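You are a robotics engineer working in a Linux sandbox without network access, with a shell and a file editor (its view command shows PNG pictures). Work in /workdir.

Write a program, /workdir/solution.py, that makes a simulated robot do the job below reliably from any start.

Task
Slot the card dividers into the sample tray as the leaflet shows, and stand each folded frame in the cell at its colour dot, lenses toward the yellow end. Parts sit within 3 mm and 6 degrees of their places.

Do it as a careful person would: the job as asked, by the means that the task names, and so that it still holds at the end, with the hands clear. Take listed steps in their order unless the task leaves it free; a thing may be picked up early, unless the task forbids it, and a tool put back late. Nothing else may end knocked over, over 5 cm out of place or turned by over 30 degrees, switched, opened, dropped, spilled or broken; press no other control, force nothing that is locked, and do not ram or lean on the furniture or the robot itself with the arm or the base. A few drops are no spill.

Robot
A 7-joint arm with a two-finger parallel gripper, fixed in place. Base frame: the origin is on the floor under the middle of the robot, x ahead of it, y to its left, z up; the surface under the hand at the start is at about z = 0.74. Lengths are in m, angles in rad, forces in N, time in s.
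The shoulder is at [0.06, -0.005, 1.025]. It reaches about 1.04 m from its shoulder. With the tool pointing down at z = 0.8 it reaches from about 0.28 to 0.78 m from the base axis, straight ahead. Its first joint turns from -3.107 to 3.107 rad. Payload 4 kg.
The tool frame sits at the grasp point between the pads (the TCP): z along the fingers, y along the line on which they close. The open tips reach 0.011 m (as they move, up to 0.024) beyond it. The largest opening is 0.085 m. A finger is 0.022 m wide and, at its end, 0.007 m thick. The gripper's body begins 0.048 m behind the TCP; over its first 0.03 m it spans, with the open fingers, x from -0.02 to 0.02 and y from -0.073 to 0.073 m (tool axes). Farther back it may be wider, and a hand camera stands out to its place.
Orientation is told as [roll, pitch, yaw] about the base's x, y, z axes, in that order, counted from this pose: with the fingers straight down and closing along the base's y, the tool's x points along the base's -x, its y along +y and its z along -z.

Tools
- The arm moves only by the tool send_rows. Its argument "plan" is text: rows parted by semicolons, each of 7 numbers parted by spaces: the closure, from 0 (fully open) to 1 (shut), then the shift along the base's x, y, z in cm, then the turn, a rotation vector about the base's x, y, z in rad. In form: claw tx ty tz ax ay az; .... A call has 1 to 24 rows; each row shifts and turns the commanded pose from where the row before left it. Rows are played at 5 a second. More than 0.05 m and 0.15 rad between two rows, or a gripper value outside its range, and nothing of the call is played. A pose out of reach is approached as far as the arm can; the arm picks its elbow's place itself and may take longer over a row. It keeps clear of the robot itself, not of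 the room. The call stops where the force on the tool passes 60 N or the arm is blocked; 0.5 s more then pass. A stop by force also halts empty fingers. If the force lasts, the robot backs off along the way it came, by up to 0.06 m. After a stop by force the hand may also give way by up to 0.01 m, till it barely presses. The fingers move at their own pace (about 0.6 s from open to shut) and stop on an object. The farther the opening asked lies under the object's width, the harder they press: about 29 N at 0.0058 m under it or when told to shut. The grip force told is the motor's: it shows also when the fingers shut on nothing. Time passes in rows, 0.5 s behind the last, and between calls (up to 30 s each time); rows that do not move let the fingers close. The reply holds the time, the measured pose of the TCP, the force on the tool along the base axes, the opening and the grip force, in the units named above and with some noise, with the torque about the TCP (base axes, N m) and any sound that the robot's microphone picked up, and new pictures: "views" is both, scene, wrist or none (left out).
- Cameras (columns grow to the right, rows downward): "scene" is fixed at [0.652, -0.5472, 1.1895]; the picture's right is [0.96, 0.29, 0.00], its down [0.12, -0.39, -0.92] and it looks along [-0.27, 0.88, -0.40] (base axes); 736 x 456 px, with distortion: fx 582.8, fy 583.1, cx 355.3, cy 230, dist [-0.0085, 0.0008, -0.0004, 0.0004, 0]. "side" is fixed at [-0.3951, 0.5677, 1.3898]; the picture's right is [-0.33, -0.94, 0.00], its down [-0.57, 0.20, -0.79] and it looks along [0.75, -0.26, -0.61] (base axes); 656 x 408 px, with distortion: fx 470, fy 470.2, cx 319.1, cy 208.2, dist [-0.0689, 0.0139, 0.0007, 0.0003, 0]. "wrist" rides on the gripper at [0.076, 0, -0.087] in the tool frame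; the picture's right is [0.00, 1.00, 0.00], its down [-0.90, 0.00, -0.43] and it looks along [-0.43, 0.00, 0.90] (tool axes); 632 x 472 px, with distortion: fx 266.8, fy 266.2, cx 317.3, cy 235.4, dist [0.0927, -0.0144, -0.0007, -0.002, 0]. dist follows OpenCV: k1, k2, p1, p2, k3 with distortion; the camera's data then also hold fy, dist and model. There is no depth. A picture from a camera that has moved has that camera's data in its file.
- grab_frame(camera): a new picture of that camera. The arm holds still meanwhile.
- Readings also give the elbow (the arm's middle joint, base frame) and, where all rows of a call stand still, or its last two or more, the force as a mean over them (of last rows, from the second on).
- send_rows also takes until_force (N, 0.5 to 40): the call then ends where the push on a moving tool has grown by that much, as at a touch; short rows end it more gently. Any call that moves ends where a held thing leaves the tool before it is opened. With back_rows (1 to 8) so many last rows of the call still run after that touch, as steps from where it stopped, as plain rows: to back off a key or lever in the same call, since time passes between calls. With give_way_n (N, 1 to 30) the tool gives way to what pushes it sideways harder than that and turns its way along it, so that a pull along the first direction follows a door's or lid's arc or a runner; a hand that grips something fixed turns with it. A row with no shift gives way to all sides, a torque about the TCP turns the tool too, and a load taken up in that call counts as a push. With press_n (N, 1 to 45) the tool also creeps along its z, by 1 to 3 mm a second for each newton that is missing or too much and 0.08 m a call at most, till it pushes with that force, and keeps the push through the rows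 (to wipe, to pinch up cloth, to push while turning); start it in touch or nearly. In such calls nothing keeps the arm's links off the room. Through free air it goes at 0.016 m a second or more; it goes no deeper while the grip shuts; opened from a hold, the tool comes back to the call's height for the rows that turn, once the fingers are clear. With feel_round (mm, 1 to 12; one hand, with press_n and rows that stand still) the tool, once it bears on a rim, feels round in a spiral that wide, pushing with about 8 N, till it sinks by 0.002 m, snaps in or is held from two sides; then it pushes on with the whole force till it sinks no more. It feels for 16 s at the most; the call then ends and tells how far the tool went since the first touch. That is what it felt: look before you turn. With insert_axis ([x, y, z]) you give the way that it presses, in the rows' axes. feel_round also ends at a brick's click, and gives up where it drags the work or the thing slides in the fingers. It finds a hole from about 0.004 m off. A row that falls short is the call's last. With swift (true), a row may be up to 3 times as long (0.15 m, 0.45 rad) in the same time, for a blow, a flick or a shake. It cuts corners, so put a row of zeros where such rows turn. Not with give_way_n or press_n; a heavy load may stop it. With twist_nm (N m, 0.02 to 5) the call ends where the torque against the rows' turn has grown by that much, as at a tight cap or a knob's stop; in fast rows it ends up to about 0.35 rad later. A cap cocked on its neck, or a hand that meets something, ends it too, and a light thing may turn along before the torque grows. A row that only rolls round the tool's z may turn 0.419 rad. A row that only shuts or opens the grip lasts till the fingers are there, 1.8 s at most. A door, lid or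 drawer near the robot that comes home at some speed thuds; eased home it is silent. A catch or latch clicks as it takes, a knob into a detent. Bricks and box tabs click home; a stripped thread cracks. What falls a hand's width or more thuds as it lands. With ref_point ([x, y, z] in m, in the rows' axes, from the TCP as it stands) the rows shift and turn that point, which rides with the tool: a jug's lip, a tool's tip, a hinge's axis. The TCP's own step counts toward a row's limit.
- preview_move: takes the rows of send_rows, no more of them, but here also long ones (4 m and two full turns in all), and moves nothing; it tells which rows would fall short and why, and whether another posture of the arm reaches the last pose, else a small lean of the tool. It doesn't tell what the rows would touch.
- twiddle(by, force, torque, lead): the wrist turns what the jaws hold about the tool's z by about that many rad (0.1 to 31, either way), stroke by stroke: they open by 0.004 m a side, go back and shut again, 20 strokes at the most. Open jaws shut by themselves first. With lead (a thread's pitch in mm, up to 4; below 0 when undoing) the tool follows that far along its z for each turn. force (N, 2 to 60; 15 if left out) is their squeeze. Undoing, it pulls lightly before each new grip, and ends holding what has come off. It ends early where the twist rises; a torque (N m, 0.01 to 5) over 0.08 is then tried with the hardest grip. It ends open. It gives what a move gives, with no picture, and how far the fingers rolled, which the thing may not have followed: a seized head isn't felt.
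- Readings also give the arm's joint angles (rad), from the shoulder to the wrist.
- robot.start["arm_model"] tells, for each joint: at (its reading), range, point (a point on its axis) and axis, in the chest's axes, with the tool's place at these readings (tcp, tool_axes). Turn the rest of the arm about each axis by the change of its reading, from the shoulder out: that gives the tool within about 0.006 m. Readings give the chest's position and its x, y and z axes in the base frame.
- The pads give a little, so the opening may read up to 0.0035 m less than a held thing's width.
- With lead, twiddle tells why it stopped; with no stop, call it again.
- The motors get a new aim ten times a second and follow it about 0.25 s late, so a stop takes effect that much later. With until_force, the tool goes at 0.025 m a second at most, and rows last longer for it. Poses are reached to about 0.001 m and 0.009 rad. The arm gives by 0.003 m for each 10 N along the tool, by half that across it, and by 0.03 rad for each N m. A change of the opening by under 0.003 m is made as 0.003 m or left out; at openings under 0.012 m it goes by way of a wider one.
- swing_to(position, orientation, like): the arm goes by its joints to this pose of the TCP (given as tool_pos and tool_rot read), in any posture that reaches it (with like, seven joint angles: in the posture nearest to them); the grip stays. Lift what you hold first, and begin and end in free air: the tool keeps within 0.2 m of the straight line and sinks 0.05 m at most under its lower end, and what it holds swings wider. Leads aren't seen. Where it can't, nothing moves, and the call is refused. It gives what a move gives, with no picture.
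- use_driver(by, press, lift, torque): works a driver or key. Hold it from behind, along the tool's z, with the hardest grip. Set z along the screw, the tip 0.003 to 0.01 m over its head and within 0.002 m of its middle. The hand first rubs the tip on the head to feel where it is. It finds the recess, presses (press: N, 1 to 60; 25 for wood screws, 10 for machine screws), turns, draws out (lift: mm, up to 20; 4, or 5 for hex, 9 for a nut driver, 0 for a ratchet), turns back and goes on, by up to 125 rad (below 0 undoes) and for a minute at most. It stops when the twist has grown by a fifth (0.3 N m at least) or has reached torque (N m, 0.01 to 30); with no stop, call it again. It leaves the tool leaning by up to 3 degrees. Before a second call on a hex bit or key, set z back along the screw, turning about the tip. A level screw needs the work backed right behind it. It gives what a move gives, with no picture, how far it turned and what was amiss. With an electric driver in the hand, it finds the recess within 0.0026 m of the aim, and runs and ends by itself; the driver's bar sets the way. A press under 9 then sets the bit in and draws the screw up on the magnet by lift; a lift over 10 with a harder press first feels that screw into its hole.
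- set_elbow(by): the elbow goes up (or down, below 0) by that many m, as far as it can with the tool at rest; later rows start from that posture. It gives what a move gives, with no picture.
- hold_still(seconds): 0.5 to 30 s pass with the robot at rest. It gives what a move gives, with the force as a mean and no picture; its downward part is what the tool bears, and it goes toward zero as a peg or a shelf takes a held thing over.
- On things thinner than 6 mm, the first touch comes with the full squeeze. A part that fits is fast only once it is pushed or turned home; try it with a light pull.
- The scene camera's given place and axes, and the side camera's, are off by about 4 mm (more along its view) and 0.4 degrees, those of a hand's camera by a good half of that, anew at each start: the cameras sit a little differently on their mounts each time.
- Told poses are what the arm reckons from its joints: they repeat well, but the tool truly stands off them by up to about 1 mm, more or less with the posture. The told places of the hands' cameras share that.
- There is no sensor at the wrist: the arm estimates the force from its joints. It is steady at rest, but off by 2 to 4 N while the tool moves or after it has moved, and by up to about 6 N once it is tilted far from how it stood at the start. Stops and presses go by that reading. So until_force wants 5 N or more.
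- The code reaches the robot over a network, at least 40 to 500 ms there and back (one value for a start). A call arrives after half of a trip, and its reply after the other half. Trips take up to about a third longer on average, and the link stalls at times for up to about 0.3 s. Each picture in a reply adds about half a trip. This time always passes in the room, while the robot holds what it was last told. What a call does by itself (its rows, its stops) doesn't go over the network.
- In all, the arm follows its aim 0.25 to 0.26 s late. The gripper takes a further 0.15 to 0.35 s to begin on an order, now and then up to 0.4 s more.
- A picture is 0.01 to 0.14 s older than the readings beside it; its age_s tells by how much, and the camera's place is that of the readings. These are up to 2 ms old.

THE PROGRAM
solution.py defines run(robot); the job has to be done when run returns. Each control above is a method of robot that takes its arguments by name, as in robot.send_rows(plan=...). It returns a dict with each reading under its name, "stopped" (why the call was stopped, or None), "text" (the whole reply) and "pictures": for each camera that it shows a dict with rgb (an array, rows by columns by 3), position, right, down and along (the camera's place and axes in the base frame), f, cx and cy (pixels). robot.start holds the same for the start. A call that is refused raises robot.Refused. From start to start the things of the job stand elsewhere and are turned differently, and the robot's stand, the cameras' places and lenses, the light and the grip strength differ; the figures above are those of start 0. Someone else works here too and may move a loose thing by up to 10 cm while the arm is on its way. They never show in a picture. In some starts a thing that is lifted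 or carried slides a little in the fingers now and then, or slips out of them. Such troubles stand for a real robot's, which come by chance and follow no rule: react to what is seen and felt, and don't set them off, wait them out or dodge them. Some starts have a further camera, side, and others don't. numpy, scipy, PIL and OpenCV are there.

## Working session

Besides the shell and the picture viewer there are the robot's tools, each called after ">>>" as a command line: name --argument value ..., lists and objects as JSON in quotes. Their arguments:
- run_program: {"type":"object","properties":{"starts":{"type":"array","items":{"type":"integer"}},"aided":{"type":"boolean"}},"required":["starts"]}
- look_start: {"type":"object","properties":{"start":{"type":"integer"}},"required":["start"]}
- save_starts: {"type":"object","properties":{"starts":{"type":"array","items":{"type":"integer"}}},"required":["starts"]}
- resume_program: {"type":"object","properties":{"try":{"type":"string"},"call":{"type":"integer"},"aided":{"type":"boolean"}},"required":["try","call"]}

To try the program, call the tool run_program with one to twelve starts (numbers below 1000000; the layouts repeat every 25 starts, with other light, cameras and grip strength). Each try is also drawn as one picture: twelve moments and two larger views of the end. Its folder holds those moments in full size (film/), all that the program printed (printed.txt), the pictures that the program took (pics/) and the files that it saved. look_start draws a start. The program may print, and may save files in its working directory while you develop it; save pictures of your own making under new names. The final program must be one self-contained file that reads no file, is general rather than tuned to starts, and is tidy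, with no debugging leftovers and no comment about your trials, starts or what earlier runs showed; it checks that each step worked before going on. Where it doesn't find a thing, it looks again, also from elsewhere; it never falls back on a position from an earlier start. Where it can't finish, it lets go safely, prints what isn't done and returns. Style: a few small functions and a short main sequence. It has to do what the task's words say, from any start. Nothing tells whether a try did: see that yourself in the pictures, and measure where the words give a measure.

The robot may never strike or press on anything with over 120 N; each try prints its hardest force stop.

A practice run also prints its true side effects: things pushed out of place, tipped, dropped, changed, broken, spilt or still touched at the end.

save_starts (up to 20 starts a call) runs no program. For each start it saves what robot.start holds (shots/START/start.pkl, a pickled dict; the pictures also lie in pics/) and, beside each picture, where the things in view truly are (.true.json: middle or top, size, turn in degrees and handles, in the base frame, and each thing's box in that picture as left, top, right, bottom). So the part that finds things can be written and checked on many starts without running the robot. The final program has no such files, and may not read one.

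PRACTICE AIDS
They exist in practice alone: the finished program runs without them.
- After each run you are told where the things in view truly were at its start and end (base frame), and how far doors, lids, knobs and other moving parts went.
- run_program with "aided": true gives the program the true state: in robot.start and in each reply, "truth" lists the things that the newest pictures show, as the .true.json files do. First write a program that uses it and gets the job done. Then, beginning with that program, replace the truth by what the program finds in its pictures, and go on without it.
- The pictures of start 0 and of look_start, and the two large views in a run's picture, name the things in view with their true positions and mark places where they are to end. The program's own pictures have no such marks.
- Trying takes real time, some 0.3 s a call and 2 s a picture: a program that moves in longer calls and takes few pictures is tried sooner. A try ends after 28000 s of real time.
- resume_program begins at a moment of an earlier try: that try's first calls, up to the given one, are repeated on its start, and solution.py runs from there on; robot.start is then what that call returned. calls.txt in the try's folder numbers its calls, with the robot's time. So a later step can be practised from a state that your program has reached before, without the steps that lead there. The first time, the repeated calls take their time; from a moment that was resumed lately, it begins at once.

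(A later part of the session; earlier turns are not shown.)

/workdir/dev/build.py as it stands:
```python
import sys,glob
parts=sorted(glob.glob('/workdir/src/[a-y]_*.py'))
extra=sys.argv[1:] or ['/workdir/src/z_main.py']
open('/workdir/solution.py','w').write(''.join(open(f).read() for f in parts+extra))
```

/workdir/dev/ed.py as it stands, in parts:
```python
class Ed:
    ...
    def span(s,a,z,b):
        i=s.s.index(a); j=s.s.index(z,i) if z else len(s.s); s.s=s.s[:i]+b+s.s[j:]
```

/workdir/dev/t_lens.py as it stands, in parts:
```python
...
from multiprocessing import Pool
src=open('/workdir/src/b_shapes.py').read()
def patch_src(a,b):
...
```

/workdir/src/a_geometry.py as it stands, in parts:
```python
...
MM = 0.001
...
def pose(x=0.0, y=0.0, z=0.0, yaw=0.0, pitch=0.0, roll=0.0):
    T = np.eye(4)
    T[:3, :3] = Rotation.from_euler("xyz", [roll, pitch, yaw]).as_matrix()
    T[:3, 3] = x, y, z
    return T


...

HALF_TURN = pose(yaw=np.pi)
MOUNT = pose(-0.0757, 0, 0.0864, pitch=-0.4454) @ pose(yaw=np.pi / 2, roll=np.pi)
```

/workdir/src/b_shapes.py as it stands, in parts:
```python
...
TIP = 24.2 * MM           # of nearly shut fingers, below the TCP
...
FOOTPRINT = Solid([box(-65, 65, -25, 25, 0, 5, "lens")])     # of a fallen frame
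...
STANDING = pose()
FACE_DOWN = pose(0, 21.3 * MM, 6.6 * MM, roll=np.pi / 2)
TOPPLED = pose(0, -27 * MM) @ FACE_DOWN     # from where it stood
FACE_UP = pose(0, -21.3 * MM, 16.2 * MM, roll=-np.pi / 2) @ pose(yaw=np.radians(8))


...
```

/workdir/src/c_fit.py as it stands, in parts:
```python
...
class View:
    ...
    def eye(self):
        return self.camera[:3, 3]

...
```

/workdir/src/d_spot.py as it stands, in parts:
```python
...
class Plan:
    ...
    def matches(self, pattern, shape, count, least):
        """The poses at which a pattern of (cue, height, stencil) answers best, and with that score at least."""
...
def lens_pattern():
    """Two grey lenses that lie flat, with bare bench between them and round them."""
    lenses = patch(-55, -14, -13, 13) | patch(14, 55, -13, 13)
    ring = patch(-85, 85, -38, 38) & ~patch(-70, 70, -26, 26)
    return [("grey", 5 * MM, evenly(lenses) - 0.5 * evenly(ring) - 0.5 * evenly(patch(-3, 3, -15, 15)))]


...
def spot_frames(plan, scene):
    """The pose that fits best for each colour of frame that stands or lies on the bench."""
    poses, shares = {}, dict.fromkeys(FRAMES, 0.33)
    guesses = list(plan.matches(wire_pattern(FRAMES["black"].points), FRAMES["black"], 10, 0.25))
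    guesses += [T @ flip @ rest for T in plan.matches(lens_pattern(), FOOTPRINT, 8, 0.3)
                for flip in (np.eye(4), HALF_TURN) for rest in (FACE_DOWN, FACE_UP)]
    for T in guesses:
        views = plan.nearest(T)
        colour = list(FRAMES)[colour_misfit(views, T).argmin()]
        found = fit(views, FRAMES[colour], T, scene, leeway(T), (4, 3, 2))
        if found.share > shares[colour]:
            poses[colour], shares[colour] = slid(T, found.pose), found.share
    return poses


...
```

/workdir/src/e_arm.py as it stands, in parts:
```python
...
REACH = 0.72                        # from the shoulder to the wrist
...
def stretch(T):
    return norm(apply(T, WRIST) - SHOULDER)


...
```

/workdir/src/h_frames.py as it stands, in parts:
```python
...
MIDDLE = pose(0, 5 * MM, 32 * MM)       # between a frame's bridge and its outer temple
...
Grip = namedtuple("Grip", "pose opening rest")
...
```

```bash
cd /workdir; cat src/g_cards.py src/h_frames.py src/z_main.py
```

```text
# ---------------------------------------------------------------- the dividers

WALL = 16 * MM      # from the tray's floor to its rim
IN_SLOT = np.array([3, 2, 0.3, 3, 2, 8]) * MM
IN_FINGERS = np.array([5, 2, 0.5, 5, 5, 10]) * MM
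UNSEATED = np.array([2, 1, 10, 30, 60, 5]) * MM


class Divider:
    """A card that goes from its holder into one of the tray's seats (its ways round in the same slots)."""

    def __init__(self, bench, name, card, holder, seats):
        self.bench, self.arm, self.name = bench, bench.arm, name
        self.card, self.half, self.holder, self.seats = card, card.boxes[0][1][0], holder, seats
        self.seat, self.slot, self.unseated = seats[0], None, None

    def grip(self, pitch=0.0, tips=11.5 * MM):
        """The hand in the card's frame, where the camera looks straight down on the card's end."""
        return pose(87 * MM - self.half, 0, tips + 11 * MM * np.sin(pitch), pitch=pitch) @ pose(z=TIP)

    def pinch(self, T, grip):
        """Takes the card by its faces; gives its pose in the hand."""
        self.arm.trim(leaned(T @ grip, TIP))
        self.arm.grip(1 * MM, 4 * MM)
        held = inv(self.arm.hand) @ T
        self.arm.lift(0.05)
        return held

    def inspect(self, name, place):
        """The fit of a card at a place in the tray or holder, seen from its side."""
        bench = self.bench
        view = bench.visit(name, bench.easiest(name, [place @ pose(z=0.1, yaw=yaw) for yaw in (np.pi / 2, -np.pi / 2)]))
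        guesses = [pose(z=(a + b) / 2, pitch=(a - b) / 2 / self.half) for a in (0, 15 * MM) for b in (0, 15 * MM)]
        return best(fit([view], self.card, bench.poses[name] @ place @ guess, bench.scene(name), UNSEATED, (6, 4, 2))
                    for guess in guesses)

    def take(self):
        """Takes the next card from the holder, with a grip that also suits a seat."""
        bench, arm, left = self.bench, self.arm, self.bench.cards[self.holder]
        if not left:
            raise Trouble("its holder is empty")
        self.slot = left[0]
        left.append(left.pop(0))
        options = [(self.slot[1] @ flip, self.grip(pitch), seat, 3 * pitch) for pitch in np.radians(range(0, 26, 2))
                   for flip in (np.eye(4), HALF_TURN) for seat in self.seats]
        holder, tray = bench.locate(self.holder), bench.locate("tray")
        slot, grip, self.seat, _ = min(
            options, key=lambda o: effort(raised(holder @ o[0] @ o[1], 0.02)) + effort(tray @ o[2] @ o[1]) + o[3])
        arm.open_to(20 * MM)
        bench.visit(self.holder, raised(slot @ grip, 0.07))
        T = bench.poses[self.holder] @ slot
        arm.trim(leaned(raised(T @ grip, 0.025)))
        found = fit([arm.look()], self.card, T, bench.scene(self.holder)[:1], IN_SLOT, (5, 3, 2))
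        if found.share > 0.5:
            return self.pinch(slid(T, found.pose), grip)
        found = self.inspect(self.holder, slot)
        if found.share < 0.6:
            raise Trouble("no card shows in the holder's slot")
        arm.travel(raised(found.pose @ grip, 0.03))
        return self.pinch(found.pose, grip)

    def tilted(self, along, z):
        """The card over its seat, with the end under the camera that high and the other end higher."""
        return pose(along - self.half, 0, z, pitch=np.radians(-2)) @ pose(self.half)

    def insert(self, held):
        """Lines the held card up with its seat, lowers it in and lets go."""
        bench, arm, card, seat = self.bench, self.arm, self.card, self.seat
        way = [pose(z=CARD_HEIGHT + 4 * MM), pose(z=0.5 * MM)] if card is SHORT_CARD else [
            self.tilted(2 * MM, WALL + 5 * MM), self.tilted(2 * MM, 10 * MM), self.tilted(-1.5 * MM, 10 * MM),
            pose(-1.5 * MM, 0, 8 * MM)]
        view = bench.visit("tray", pose(0, -0.7 * seat[1, 3]) @ seat @ pose(0.022, 0, 0.06) @ inv(held), (card, held))
        for reaches in ((14, 8, 4, 2), (3, 2)):
            held = inv(view.hand) @ fit([view], card, view.hand @ held, bench.scene("tray"), IN_FINGERS, reaches).pose
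            over = leaned(bench.poses["tray"] @ seat @ way[0] @ inv(held), -held[2, 3])
            if len(reaches) > 2:
                arm.line(over)
                view = arm.look()
                if not bench.measure("tray", view, [(card, view.hand @ held)]):
                    raise Trouble("the tray did not show where it was")
        arm.trim(over, np.array([0.35, 0.65, 1.2, 12, 6, 5]) * MM)
        home = bench.poses["tray"] @ seat
        arm.feel(*[home @ T @ inv(home @ way[0]) @ arm.aim for T in way[1:]])
        arm.open_to(13 * MM)
        arm.lift(0.05)

    def move(self):
        if self.unseated is None:
            return self.insert(self.take())
        grip = self.grip(tips=18 * MM)
        self.arm.open_to(13 * MM)
        self.arm.travel(raised(self.unseated @ grip, 0.03))
        return self.insert(self.pinch(self.unseated, grip))

    def is_home(self):
        """Looks at the seat; keeps the pose of a card that stands in it too high."""
        bench, self.unseated = self.bench, None
        found = self.inspect("tray", self.seat)
        if found.share < 0.4 or found.count < 40:
            return False
        bench.cards[self.holder] = [entry for entry in bench.cards[self.holder] if entry is not self.slot]
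        ends = apply(inv(bench.poses["tray"] @ self.seat) @ found.pose, np.array([[-1, 0, 0], [1, 0, 0]]) * self.half)
        if ends[:, 2].max() > 2.5 * MM:
            self.unseated = found.pose
            return False
        bench.cards["tray"].append((self.card, self.seat))
        return True


def dividers(bench):
    """The long dividers go in first, and the short ones across them."""
    return [Divider(bench, f"long divider {n + 1}", LONG_CARD, "long holder", [pose(0, y, FLOOR, np.pi)])
            for n, y in enumerate((RAIL, -RAIL))] + [
            Divider(bench, f"short divider {n + 1}", SHORT_CARD, "short holder",
                    [pose((n - 2) * PITCH, 0, FLOOR, yaw) for yaw in (np.pi / 2, -np.pi / 2)]) for n in range(5)]


# ---------------------------------------------------------------- the frames

LOOSE = np.array([5, 3, 3, 150, 100, 100]) * MM
FINE = np.array([0.7, 0.7, 1.2, 12, 12, 12]) * MM
MIDDLE = pose(0, 5 * MM, 32 * MM)       # between a frame's bridge and its outer temple

# The hand in a frame's axes, the opening to come with, and how the frame rests when it is set down.
Grip = namedtuple("Grip", "pose opening rest")


def bridge_grip(T, target):
    """For a standing frame: one finger before the bridge and one behind the temples, as upright as reach allows."""
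    def hand(flip, pitch, roll):
        return MIDDLE @ pose(yaw=flip) @ pose(pitch=pitch, roll=roll) @ pose(z=TIP - 9 * MM)

    options = [(flip, pitch, roll) for flip in (0, np.pi) for pitch in np.radians(range(-28, 29, 2))
               for roll in np.radians(range(-24, 25, 3))]
    return Grip(hand(*min(options, key=lambda o: effort(T @ hand(*o)) + 2.5 * o[1] ** 2 + 5 * o[2] ** 2
                          + min(1.5, effort(target @ hand(*o[:2], 0))))), 33 * MM, STANDING)


def fallen_grip(T):
    """For a fallen frame: across a lens, leaning so that it can be set upright; out of reach, by both temples."""
    face_down = T[2, 1] > 0
    corner = (-7 * MM, 20.5 * MM, np.pi / 2) if face_down else (4 * MM, 23 * MM, -np.pi / 2)
    hands = [pose(x * MM, *corner) @ pose(pitch=np.radians(74)) @ pose(11 * MM, 0, 18.3 * MM) for x in (-34.6, 34.6)]
    hand = min(hands[:1 + face_down], key=lambda hand: stretch(T @ hand))
    if stretch(T @ hand @ pose(z=0.03)) < REACH or not face_down:
        return Grip(hand, 63 * MM, STANDING)
    hands = [MIDDLE @ pose(roll=-np.pi / 2) @ pose(z=TIP - 3 * MM, yaw=flip) for flip in (0, np.pi)]
    return Grip(inv(T) @ leaned(min((T @ hand for hand in hands), key=effort), TIP - 8 * MM), 16 * MM, FACE_DOWN)


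class Frame:
    """A frame that goes into the cell at its dot, with its lenses toward the yellow end."""

    def __init__(self, bench, colour, index):
        self.bench, self.arm, self.colour, self.name = bench, bench.arm, colour, f"{colour} frame"
        self.cell = pose((index - 2.5) * PITCH - 7.3 * MM, 0, FLOOR, -np.pi / 2)
        self.off = None

    def pinch(self, T, grip, lift):
        """Comes down on the frame along the fingers and takes it; gives its pose in the hand."""
        arm, hand = self.arm, leaned(T @ grip.pose, TIP)
        over = leaned(hand @ pose(z=0.03), TIP)
        arm.open_to(grip.opening)
        arm.travel(over)
        arm.trim(over, FINE)
        arm.touch(hand @ inv(over) @ arm.aim)
        arm.grip(grip.opening - 15 * MM, grip.opening - 2 * MM)
        held = inv(arm.hand) @ T
        arm.lift(lift)
        return held

    def in_hand(self, view, held, scene):
        """Measures how the frame sits in the fingers, which may have set it square to them."""
        askew = wrap(4 * np.arctan2(held[1, 2], held[1, 1])) / 4
        shares = (0, 0.5, 1) if abs(askew) > 0.05 and abs(held[1, 0]) < 0.5 else (0,)
        guesses = [view.hand @ held @ MIDDLE @ pose(roll=askew * share) @ inv(MIDDLE) for share in shares]
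        found = best(fit_frame([view], self.colour, guess, scene, LOOSE) for guess in guesses)
        return inv(view.hand) @ found.pose if found.share > 0.4 else held

    def take(self, target):
        """Takes the frame from where it stands or lies; gives its pose in the hand, and the grip."""
        bench, arm = self.bench, self.arm
        for _ in range(3):
            T = bench.locate(self.colour)
            grip = bridge_grip(T, target) if upright(T) else fallen_grip(T)
            arm.travel(min((raised(T @ grip.pose @ pose(0.03, y), 0.06) for y in (0.055, -0.055)), key=stretch))
            if bench.measure(self.colour, arm.look()) and upright(bench.poses[self.colour]) == upright(T):
                held = self.pinch(bench.poses[self.colour], grip, 0.06)
                return self.in_hand(arm.look(), held, ()), grip
        raise Trouble("it did not show where it was")

    def set_down(self, T, held, height):
        """Lowers the held frame from a height until it rests, and lets go; held by a lens, it lands rims first."""
        lean = pose(roll=np.radians(4) * (abs(held[1, 0]) > 0.5))
        self.arm.trim(raised(T @ lean @ inv(held), height), FINE)
        self.arm.touch(raised(self.arm.aim, -height - 1 * MM))
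        self.arm.release()
        self.bench.poses[self.colour] = T

    def carry(self, held):
        """Carries the held frame into its cell."""
        bench = self.bench
        view = bench.visit("tray", raised(self.cell @ inv(held), 0.045))
        self.set_down(bench.poses["tray"] @ self.cell, self.in_hand(view, held, bench.scene("tray")), 0.033)

    def stage(self, held, rest):
        """Sets the held frame on the empty short holder, with the hand over the edge, to take it afresh."""
        bench, arm, holder = self.bench, self.arm, self.bench.locate("short holder")
        others = [T for colour, T in bench.poses.items() if colour in FRAMES and colour != self.colour]
        if bench.cards["short holder"] or any(on_holder(T, holder) for T in others):
            raise Trouble("there is no free place to set it down")
        places = [holder @ pose(z=HOLDER_TOP, yaw=yaw) @ pose(0, 25 * MM) @ rest for yaw in np.radians(range(0, 360, 3))]
        T = min(places, key=lambda T: effort(raised(T @ inv(held), 0.045)) + abs(polar(T @ inv(held))[3]))
        arm.travel(raised(T @ inv(held), 0.045))
        self.set_down(T, self.in_hand(arm.look(), held, bench.scene("short holder")), 0.033)

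    def move(self):
        target = self.bench.locate("tray") @ self.cell
        if self.off is not None:
            grip = bridge_grip(target, target)._replace(opening=31 * MM)
            return self.set_down(target, self.pinch(target @ self.off, grip, 5 * MM), 5 * MM)
        for _ in range(4):
            held, grip = self.take(target)
            if upright(held) and stretch(raised(target @ inv(held), 0.033)) < REACH + 5 * MM:
                return self.carry(held)
            self.stage(held, grip.rest)
        return None

    def is_home(self):
        """Looks into the cell; keeps how far off the frame is, if it stands there."""
        bench, self.off = self.bench, None
        stances = [self.cell @ MIDDLE @ pose(yaw=yaw) @ pose(0.025, 0, 0.075) for yaw in (np.pi / 2, -np.pi / 2)]
        view = bench.visit("tray", bench.easiest("tray", stances))
        target = bench.poses["tray"] @ self.cell
        found = fit_frame([view], self.colour, target, bench.scene("tray"), ON_BENCH)
        if found.share < 0.45:
            return False
        self.off = inv(target) @ slid(target, found.pose)
        return norm(self.off[:2, 3]) < 1.8 * MM and abs(yaw_of(self.off)) < np.radians(3)


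# ---------------------------------------------------------------- the job

def attempt(arm, step):
    """Runs a step; gives its result, or else backs off and gives what went wrong."""
    try:
        return step(), None
    except (Trouble, arm.robot.Refused) as trouble:
        with suppress(Trouble, arm.robot.Refused):
            arm.back_off()
        return None, str(trouble)


def place(arm, parts):
    """Moves the parts in turn until each is seen at its place; gives the reasons for those that never are."""
    undone = dict.fromkeys(parts)
    for _ in range(6):
        for part in list(undone):
            undone[part] = attempt(arm, part.move)[1] or "it does not sit at its place"
            if attempt(arm, part.is_home)[0]:
                del undone[part]
    return undone


def run(robot):
    arm = Arm(robot)
    bench = Bench(arm)
    if all(attempt(arm, bench.get_ready)[1] for _ in range(3)):
        print("Not done: nothing is placed, as the tray was not made out.")
        return
    undone = {}
    for divider in dividers(bench):
        undone |= place(arm, [divider])
    frames = [Frame(bench, colour, index) for index, colour in enumerate(bench.dots)]
    undone |= place(arm, frames)
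    undone |= place(arm, [frame for frame in frames if frame not in undone and not attempt(arm, frame.is_home)[0]])
    attempt(arm, lambda: arm.lift(0.1))
    for part, reason in undone.items():
        print(f"Not done: {part.name}: {reason}.")
```

```bash
cd /workdir/dev; cat aid.py; cat x_right.py; cat ed.py; cat ev.py; cat sf.py; cat lib.py
```

```text
# ================= development harness
import pickle,sys,traceback
np.set_printoptions(suppress=True,linewidth=200,precision=2)
def show(T): return np.r_[T[:3,3]*1000,np.degrees(Rotation.from_matrix(T[:3,:3]).as_euler('xyz'))]
LOG=[]; SPY=None
def P(*a): LOG.append(' '.join(str(x) for x in (SPY.n,len(SPY.log)-1,*a)))
def stack(): return '/'.join(f.name for f in traceback.extract_stack() if f.name in WATCH)
WATCH=set('survey locate get_ready visit take pinch insert inspect is_home in_hand carry stage set_down trim touch feel grip open_to lift travel back_off release shift'.split())
class Spy:
    def __init__(s,robot):
        s.r=robot; s.start=robot.start; s.Refused=robot.Refused; s.log=[]; s.truth={}; s.last=robot.start; s.note(robot.start); s.n=0; s.now=[]; s.moves=[]; s.parts=[]
    def note(s,r):
        for t in r.get('truth') or []:
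            if 'centre' in t and 'size' in t:
                for k in list(s.truth):
                    if k[0]==t['name'] and norm(np.subtract(k[1],t['centre']))<.012: del s.truth[k]
                s.truth[(t['name'],tuple(t['centre']))]=t
    def get(s,n): return [t for t in s.truth.values() if t['name']==n]
    def grab_frame(s,**k):
        r=s.r.grab_frame(**k); s.note(r); s.n+=1; s.now=r.get('truth') or []
        p=dict(r['pictures'][k['camera']]); p['rgb']=cv2.imencode('.png',p['rgb'])[1]
        s.log.append(dict(tag=stack(),pic=p,width=s.last['grip_width'],truth=r.get('truth'),call=s.n,cam=k['camera']))
        return r
    def __getattr__(s,name):
        def f(**k):
            r=getattr(s.r,name)(**k); s.n+=1
            if 'grip_width' in r:
                s.last=r; tag=stack()
                s.moves.append((s.n,tag,{k:r[k] for k in ('time_s','tool_pos','tool_rot','contact_force','grip_width','grasp_force','stopped','joint angles')}))
                if 'short' in r['text']: P(tag,'SHORT',r['text'][:330].replace('\n',' '),r['joint angles'])
                if r['stopped'] or tag.endswith('insert/feel') or tag.endswith('touch') or tag.endswith('grip/open_to') or 'sound' in r['text'] or 'thud' in r['text']:
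                    P(tag,'z %.1f F %s w %.1f %s'%(1000*(r['tool_pos'][2]-TABLE),r['contact_force'],r['grip_width']*1000,str(r['stopped'])[:110]),r.get('sound',''))
            return r
        return f
def tpose(t):
    T=pose(*t['centre'][:2],TABLE,np.radians(t['yaw']))
    if t['name']=='sample tray': T=T@pose(.004,.007)
    if t['name']=='short divider holder': T=T@pose(yaw=np.pi/2)
    if 'card' in t['name']: T=raised(T,t['foot_top_z'][0]-TABLE)
    if t['name']=='sample frame':
        T=raised(T,t['foot_top_z'][0]-TABLE)
        if t['tilt']>80 and t['foot_top_z'][1]-t['foot_top_z'][0]<.016: T=T@FACE_DOWN
    return T
NAMES={id(TRAY):('tray','sample tray'),id(LONG_CARD):('lcard','long card divider'),id(SHORT_CARD):('scard','short card divider'),id(LONG_HOLDER):('lhold','long divider holder'),id(SHORT_HOLDER):('shold','short divider holder'),**{id(w):(c,'sample frame') for c,w in FRAMES.items()}}
_fit=fit; _best=best; _ff=fit_frame; QUIET=[0]
def note(shape,T,f):
    nm,tn=NAMES.get(id(shape),('?','?'))
    c=[t for t in SPY.now if t['name']==tn]; e=''
    if c:
        t=min(c,key=lambda t:norm((tpose(t)-f.pose)[:3,3])); d=show(inv(f.pose)@tpose(t)); e='true %.1f %.1f %.1f yaw %.1f tilt %d'%(*d[:3],(d[5]+90)%180-90,t['tilt'])
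    SPY.log[-1].setdefault('fits',[]).append((nm,T,f.pose,f.share,f.ends,f.count))
    P(stack(),nm,'%.2f %.2f %d'%f[1:],'d',show(inv(T)@f.pose),e)
def fit(views,shape,T,*a,**k):
    f=_fit(views,shape,T,*a,**k)
    if not QUIET[0] and not stack().endswith('locate'): note(shape,T,f)
    return f
def fit_frame(views,colour,T,*a):
    QUIET[0]=1; f=_ff(views,colour,T,*a); QUIET[0]=0; note(FRAMES[colour],T,f); return f
_print=print
def print(*a): P('PRINT',*a); _print(SPY.n,len(SPY.log)-1,*a)
_Bench=Bench.__init__
def _init(self,arm):
    global BENCH_; BENCH_=self; _Bench(self,arm)
Bench.__init__=_init
_spot=spot
def spot(views):
    QUIET[0]=1; r=_spot(views); QUIET[0]=0; P('SPOT',{k:list(map(int,show(T))) for k,T in r.items()})
    if SPY.n>32 or len(r)<9: print('SEARCH',stack(),len(r),[k for k,T in r.items() if not upright(T)])
    return r
_ti=Trouble.__init__
def _tinit(self,m): _ti(self,m); print('TROUBLE',stack(),m)
Trouble.__init__=_tinit
def _wrap(cls):
    mv,ih=cls.move,cls.is_home
    def move(self): P('MOVE',self.name); SPY.parts.append(self.name); return mv(self)
    def is_home(self):
        r=ih(self); P('HOME',self.name,r); return r
    cls.move,cls.is_home=move,is_home
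_wrap(Divider); _wrap(Frame)
_stage=Frame.stage
def _st(self,*a): print('STAGE',self.name); return _stage(self,*a)
Frame.stage=_st
_run=run
def run(robot):
    global SPY; SPY=Spy(robot)
    try: _run(SPY)
    finally:
        for t in SPY.now:
            if t.get('tilt',0)>12: _print('TILTED',t['name'],t['centre'],t['yaw'],t['tilt'],t['foot_top_z'])
        _print('again',[n for i,n in enumerate(SPY.parts) if n in SPY.parts[:i]],'dots',BENCH_.dots==list(FRAMES),'pics',len(SPY.log),'calls',SPY.n,'time',SPY.last['time_s'])
        open('log.txt','w').write('\n'.join(LOG)+'\n')
        pickle.dump(dict(log=SPY.log,truth=list(SPY.truth.values()),mount=BENCH_.arm.mount,moves=SPY.moves,start=SPY.start.get('truth'),poses=BENCH_.poses),open('log.pkl','wb'))

def _run(robot):
    arm = Arm(robot); bench = Bench(arm)
    bench.cards = {"tray": [(d.card, d.seat) for d in dividers(bench)], "long holder": [], "short holder": []}
    arm.claw = 1 - arm.width / STROKE
    arm.travel(from_polar(0.3, 0.55, 0.95, 0))
    bench.get_ready()
    for c in ("black", "red", "brown", "blue", "pink", "green"):
        f = Frame(bench, c, list(FRAMES).index(c))
        for _ in range(2):
            r = attempt(arm, f.move), attempt(arm, f.is_home); print(c, r)
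            if r[1][0]: break
class Ed:
    def __init__(s,p): s.p='/workdir/'+p; s.s=open(s.p).read()
    def __enter__(s): return s
    def __exit__(s,t,*a):
        if t is None: open(s.p,'w').write(s.s)
    def __call__(s,a,b):
        assert s.s.count(a)==1,(a,s.s.count(a)); s.s=s.s.replace(a,b)
    def span(s,a,z,b):
        i=s.s.index(a); j=s.s.index(z,i) if z else len(s.s); s.s=s.s[:i]+b+s.s[j:]
from lib import *
from scipy.optimize import least_squares
def true_tray(TT):
    t=[t for t in TT if t['name']=='sample tray'][0]; T0=tpose(t)
    C=[(c['name'][0],np.array(c['centre'])) for c in TT if 'card' in c['name'] and abs(apply(inv(T0),np.array(c['centre']))[:2]).max()<.11]
    def res(x):
        T=T0@pose(x[0]*MM,x[1]*MM,0,x[2]/100); r=[x[0]*.7,x[1]*.7,x[2]*.6]
        for k,c in C:
            p=apply(inv(T),c)
            r+=[(abs(p[1])-RAIL)/MM,p[0]/MM*.4] if k=='l' else [(p[0]-np.round(p[0]/PITCH)*PITCH)/MM,p[1]/MM*.6]
        return r
    x=least_squares(res,[0,0,0]).x; return T0@pose(x[0]*MM,x[1]*MM,0,x[2]/100)
def cell(i): return pose((i-2.5)*PITCH-7.3*MM,0,FLOOR,-np.pi/2)
from lib import *
# sf.py RUN n1,n2 [scale] [names] [crop]: draws the best fits in the pictures
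SH={'tray':TRAY,'lcard':LONG_CARD,'scard':SHORT_CARD,'lhold':LONG_HOLDER,'shold':SHORT_HOLDER,**FRAMES}
SEATS=[(LONG_CARD,pose(0,y,FLOOR,np.pi)) for y in (RAIL,-RAIL)]+[(SHORT_CARD,pose((n-2)*PITCH,0,FLOOR,np.pi/2)) for n in range(5)]
def view_of(L,n):
    e=L['log'][n]; return View(e['pic'],L['mount'],e['width'])
if __name__=='__main__':
    L=load_log(glob.glob(f'/workdir/runs/{sys.argv[1]}*')[0]); sc=float(sys.argv[3]) if len(sys.argv)>3 else 1.5; ims=[]
    for n in map(int,sys.argv[2].split(',')):
        v=view_of(L,n); top={}
        for nm,T0,T,share,ends,count in L['log'][n].get('fits',[]):
            if nm in SH and share>top.get(nm,(0,))[0]: top[nm]=(share,T)
        want=sys.argv[4].split(',') if len(sys.argv)>4 and sys.argv[4]!='-' else [k for k in top if k!='tray' or len(top)==1]
        im=draw(v,[(SH[k],T,[(c,T@p) for c,p in SEATS] if k=='tray' else ()) for k,(s,T) in top.items() if k in want],sc)
        if len(sys.argv)>5: a,b,c,d=[int(int(x)*sc) for x in sys.argv[5].split(',')]; im=im[b:d,a:c].copy()
        cv2.putText(im,str(n),(5,20),0,.6,(0,255,255),2); ims.append(im)
    mont(ims,'/workdir/v/m.jpg',min(2,len(ims)))
import glob,json,pickle,sys,os
for _f in sorted(glob.glob('/workdir/src/[a-y]_*.py')): exec(compile(open(_f).read(),_f,'exec'))
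from mont import mont
import cam as C
np.set_printoptions(suppress=True,linewidth=200,precision=2)
def draw(view,items,scale=2,reach=2,crop=None):
    im=cv2.resize(view.rgb.astype(np.uint8)[:,:,::-1],None,fx=scale,fy=scale,interpolation=cv2.INTER_CUBIC)
    for it in items:
        shape,T=it[:2]; scene=it[2] if len(it)>2 else ()
        P,_,_=shape.outline(view,T,scene); uv=view.project(apply(T,P))
        for q,ok in zip(uv,view.shows(uv,5)):
            cv2.circle(im,tuple(np.int32((q+.5)*scale*16-8)),12,(0,255,255) if ok else (255,0,255),-1,cv2.LINE_AA,4)
    return im
def show(T): return np.r_[T[:3,3]*1000,np.degrees(Rotation.from_matrix(T[:3,:3]).as_euler('xyz'))]
def load_log(run):
    L=pickle.load(open(f'{run}/log.pkl','rb'))
    for e in L['log']:
        if 'pic' in e: e['pic']=dict(e['pic'],rgb=cv2.imdecode(e['pic']['rgb'],1))
    return L
def tpose(t):
    T=pose(*t['centre'][:2],TABLE,np.radians(t['yaw']))
    if t['name']=='sample tray': T=T@pose(.004,.007)
    if t['name']=='short divider holder': T=T@pose(yaw=np.pi/2)
    if 'card' in t['name']: T=raised(T,t['foot_top_z'][0]-TABLE)
    return T
```

```bash
cd /workdir/dev; cat > /tmp/e1.py <<'EOF'
from ed import Ed
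with Ed('src/b_shapes.py') as r:
    r('''FACE_UP = pose(0, -21.3 * MM, 16.2 * MM, roll=-np.pi / 2) @ pose(yaw=np.radians(8))
''','')
with Ed('src/d_spot.py') as r:
    r('''    guesses += [T @ flip @ rest for T in plan.matches(lens_pattern(), FOOTPRINT, 8, 0.3)
                for flip in (np.eye(4), HALF_TURN) for rest in (FACE_DOWN, FACE_UP)]
''','''    guesses += [T @ flip @ FACE_DOWN for T in plan.matches(lens_pattern(), FOOTPRINT, 8, 0.3) for flip in FLIPS]
''')
with Ed('src/a_geometry.py') as r:
    r('HALF_TURN = pose(yaw=np.pi)\n','FLIPS = pose(), pose(yaw=np.pi)\n')
with Ed('src/g_cards.py') as r:
    r('for flip in (np.eye(4), HALF_TURN) for seat','for flip in FLIPS for seat')
with Ed('src/h_frames.py') as r:
    r.span('''    face_down = T[2, 1] > 0''','''    hands = [MIDDLE''','''    hand = pose(-34.6 * MM, -7 * MM, 20.5 * MM, np.pi / 2, np.radians(74)) @ pose(11 * MM, 0, 18.3 * MM)
    if stretch(T @ hand @ pose(z=0.03)) < REACH:
        return Grip(hand, 63 * MM, STANDING)
''')
    r('''    hands = [MIDDLE @ pose(roll=-np.pi / 2) @ pose(z=TIP - 3 * MM, yaw=flip) for flip in (0, np.pi)]
''','''    hands = [MIDDLE @ pose(roll=-np.pi / 2) @ pose(z=TIP - 3 * MM) @ flip for flip in FLIPS]
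''')
EOF
PYTHONPATH=. python3 /tmp/e1.py; grep -n "HALF_TURN\|FACE_UP" ../src/*.py *.py; sed -n 20,32p ../src/h_frames.py; ls ../runs/012_start15 | head; ls ../runs/012_start15/pics | wc -l; du -sh ../runs; df -h /workdir | tail -1
```

```text
ex3.py:20:    if (holder[:3,0]@tray[:3,0])<0: holder=holder@HALF_TURN
ex4.py:36:            for A in (np.eye(4),HALF_TURN):
ex4.py:37:                for B in (np.eye(4),HALF_TURN):
ex4.py:75:            for A in (np.eye(4),HALF_TURN):
ex5.py:31:        A=min((np.eye(4),HALF_TURN),key=lambda A:effort(holder@pose(0,slot,FLOOR)@A@G))
t_lysp.py:13:        for flip in (np.eye(4),HALF_TURN):
t_lysp.py:14:          for rest in (FACE_DOWN,FACE_UP):
t_reach.py:11:            for A in (np.eye(4),HALF_TURN):
    return Grip(hand(*min(options, key=lambda o: effort(T @ hand(*o)) + 2.5 * o[1] ** 2 + 5 * o[2] ** 2
                          + min(1.5, effort(target @ hand(*o[:2], 0))))), 33 * MM, STANDING)


def fallen_grip(T):
    """For a fallen frame: across a lens, leaning so that it can be set upright; out of reach, by both temples."""
    hand = pose(-34.6 * MM, -7 * MM, 20.5 * MM, np.pi / 2, np.radians(74)) @ pose(11 * MM, 0, 18.3 * MM)
    if stretch(T @ hand @ pose(z=0.03)) < REACH:
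        return Grip(hand, 63 * MM, STANDING)
    hands = [MIDDLE @ pose(roll=-np.pi / 2) @ pose(z=TIP - 3 * MM) @ flip for flip in FLIPS]
    return Grip(inv(T) @ leaned(min((T @ hand for hand in hands), key=effort), TIP - 8 * MM), 16 * MM, FACE_DOWN)


calls.txt
film
film.png
log.pkl
log.txt
pics
printed.txt
solution.py
174
2.5G	../runs
/dev/vda        252G  3.9G   78G   5% /
```

```bash
cd /workdir; python3 dev/build.py src/z_main.py dev/aid.py && python3 -c "import ast;ast.parse(open('solution.py').read())"
```

```text
(no output)
```

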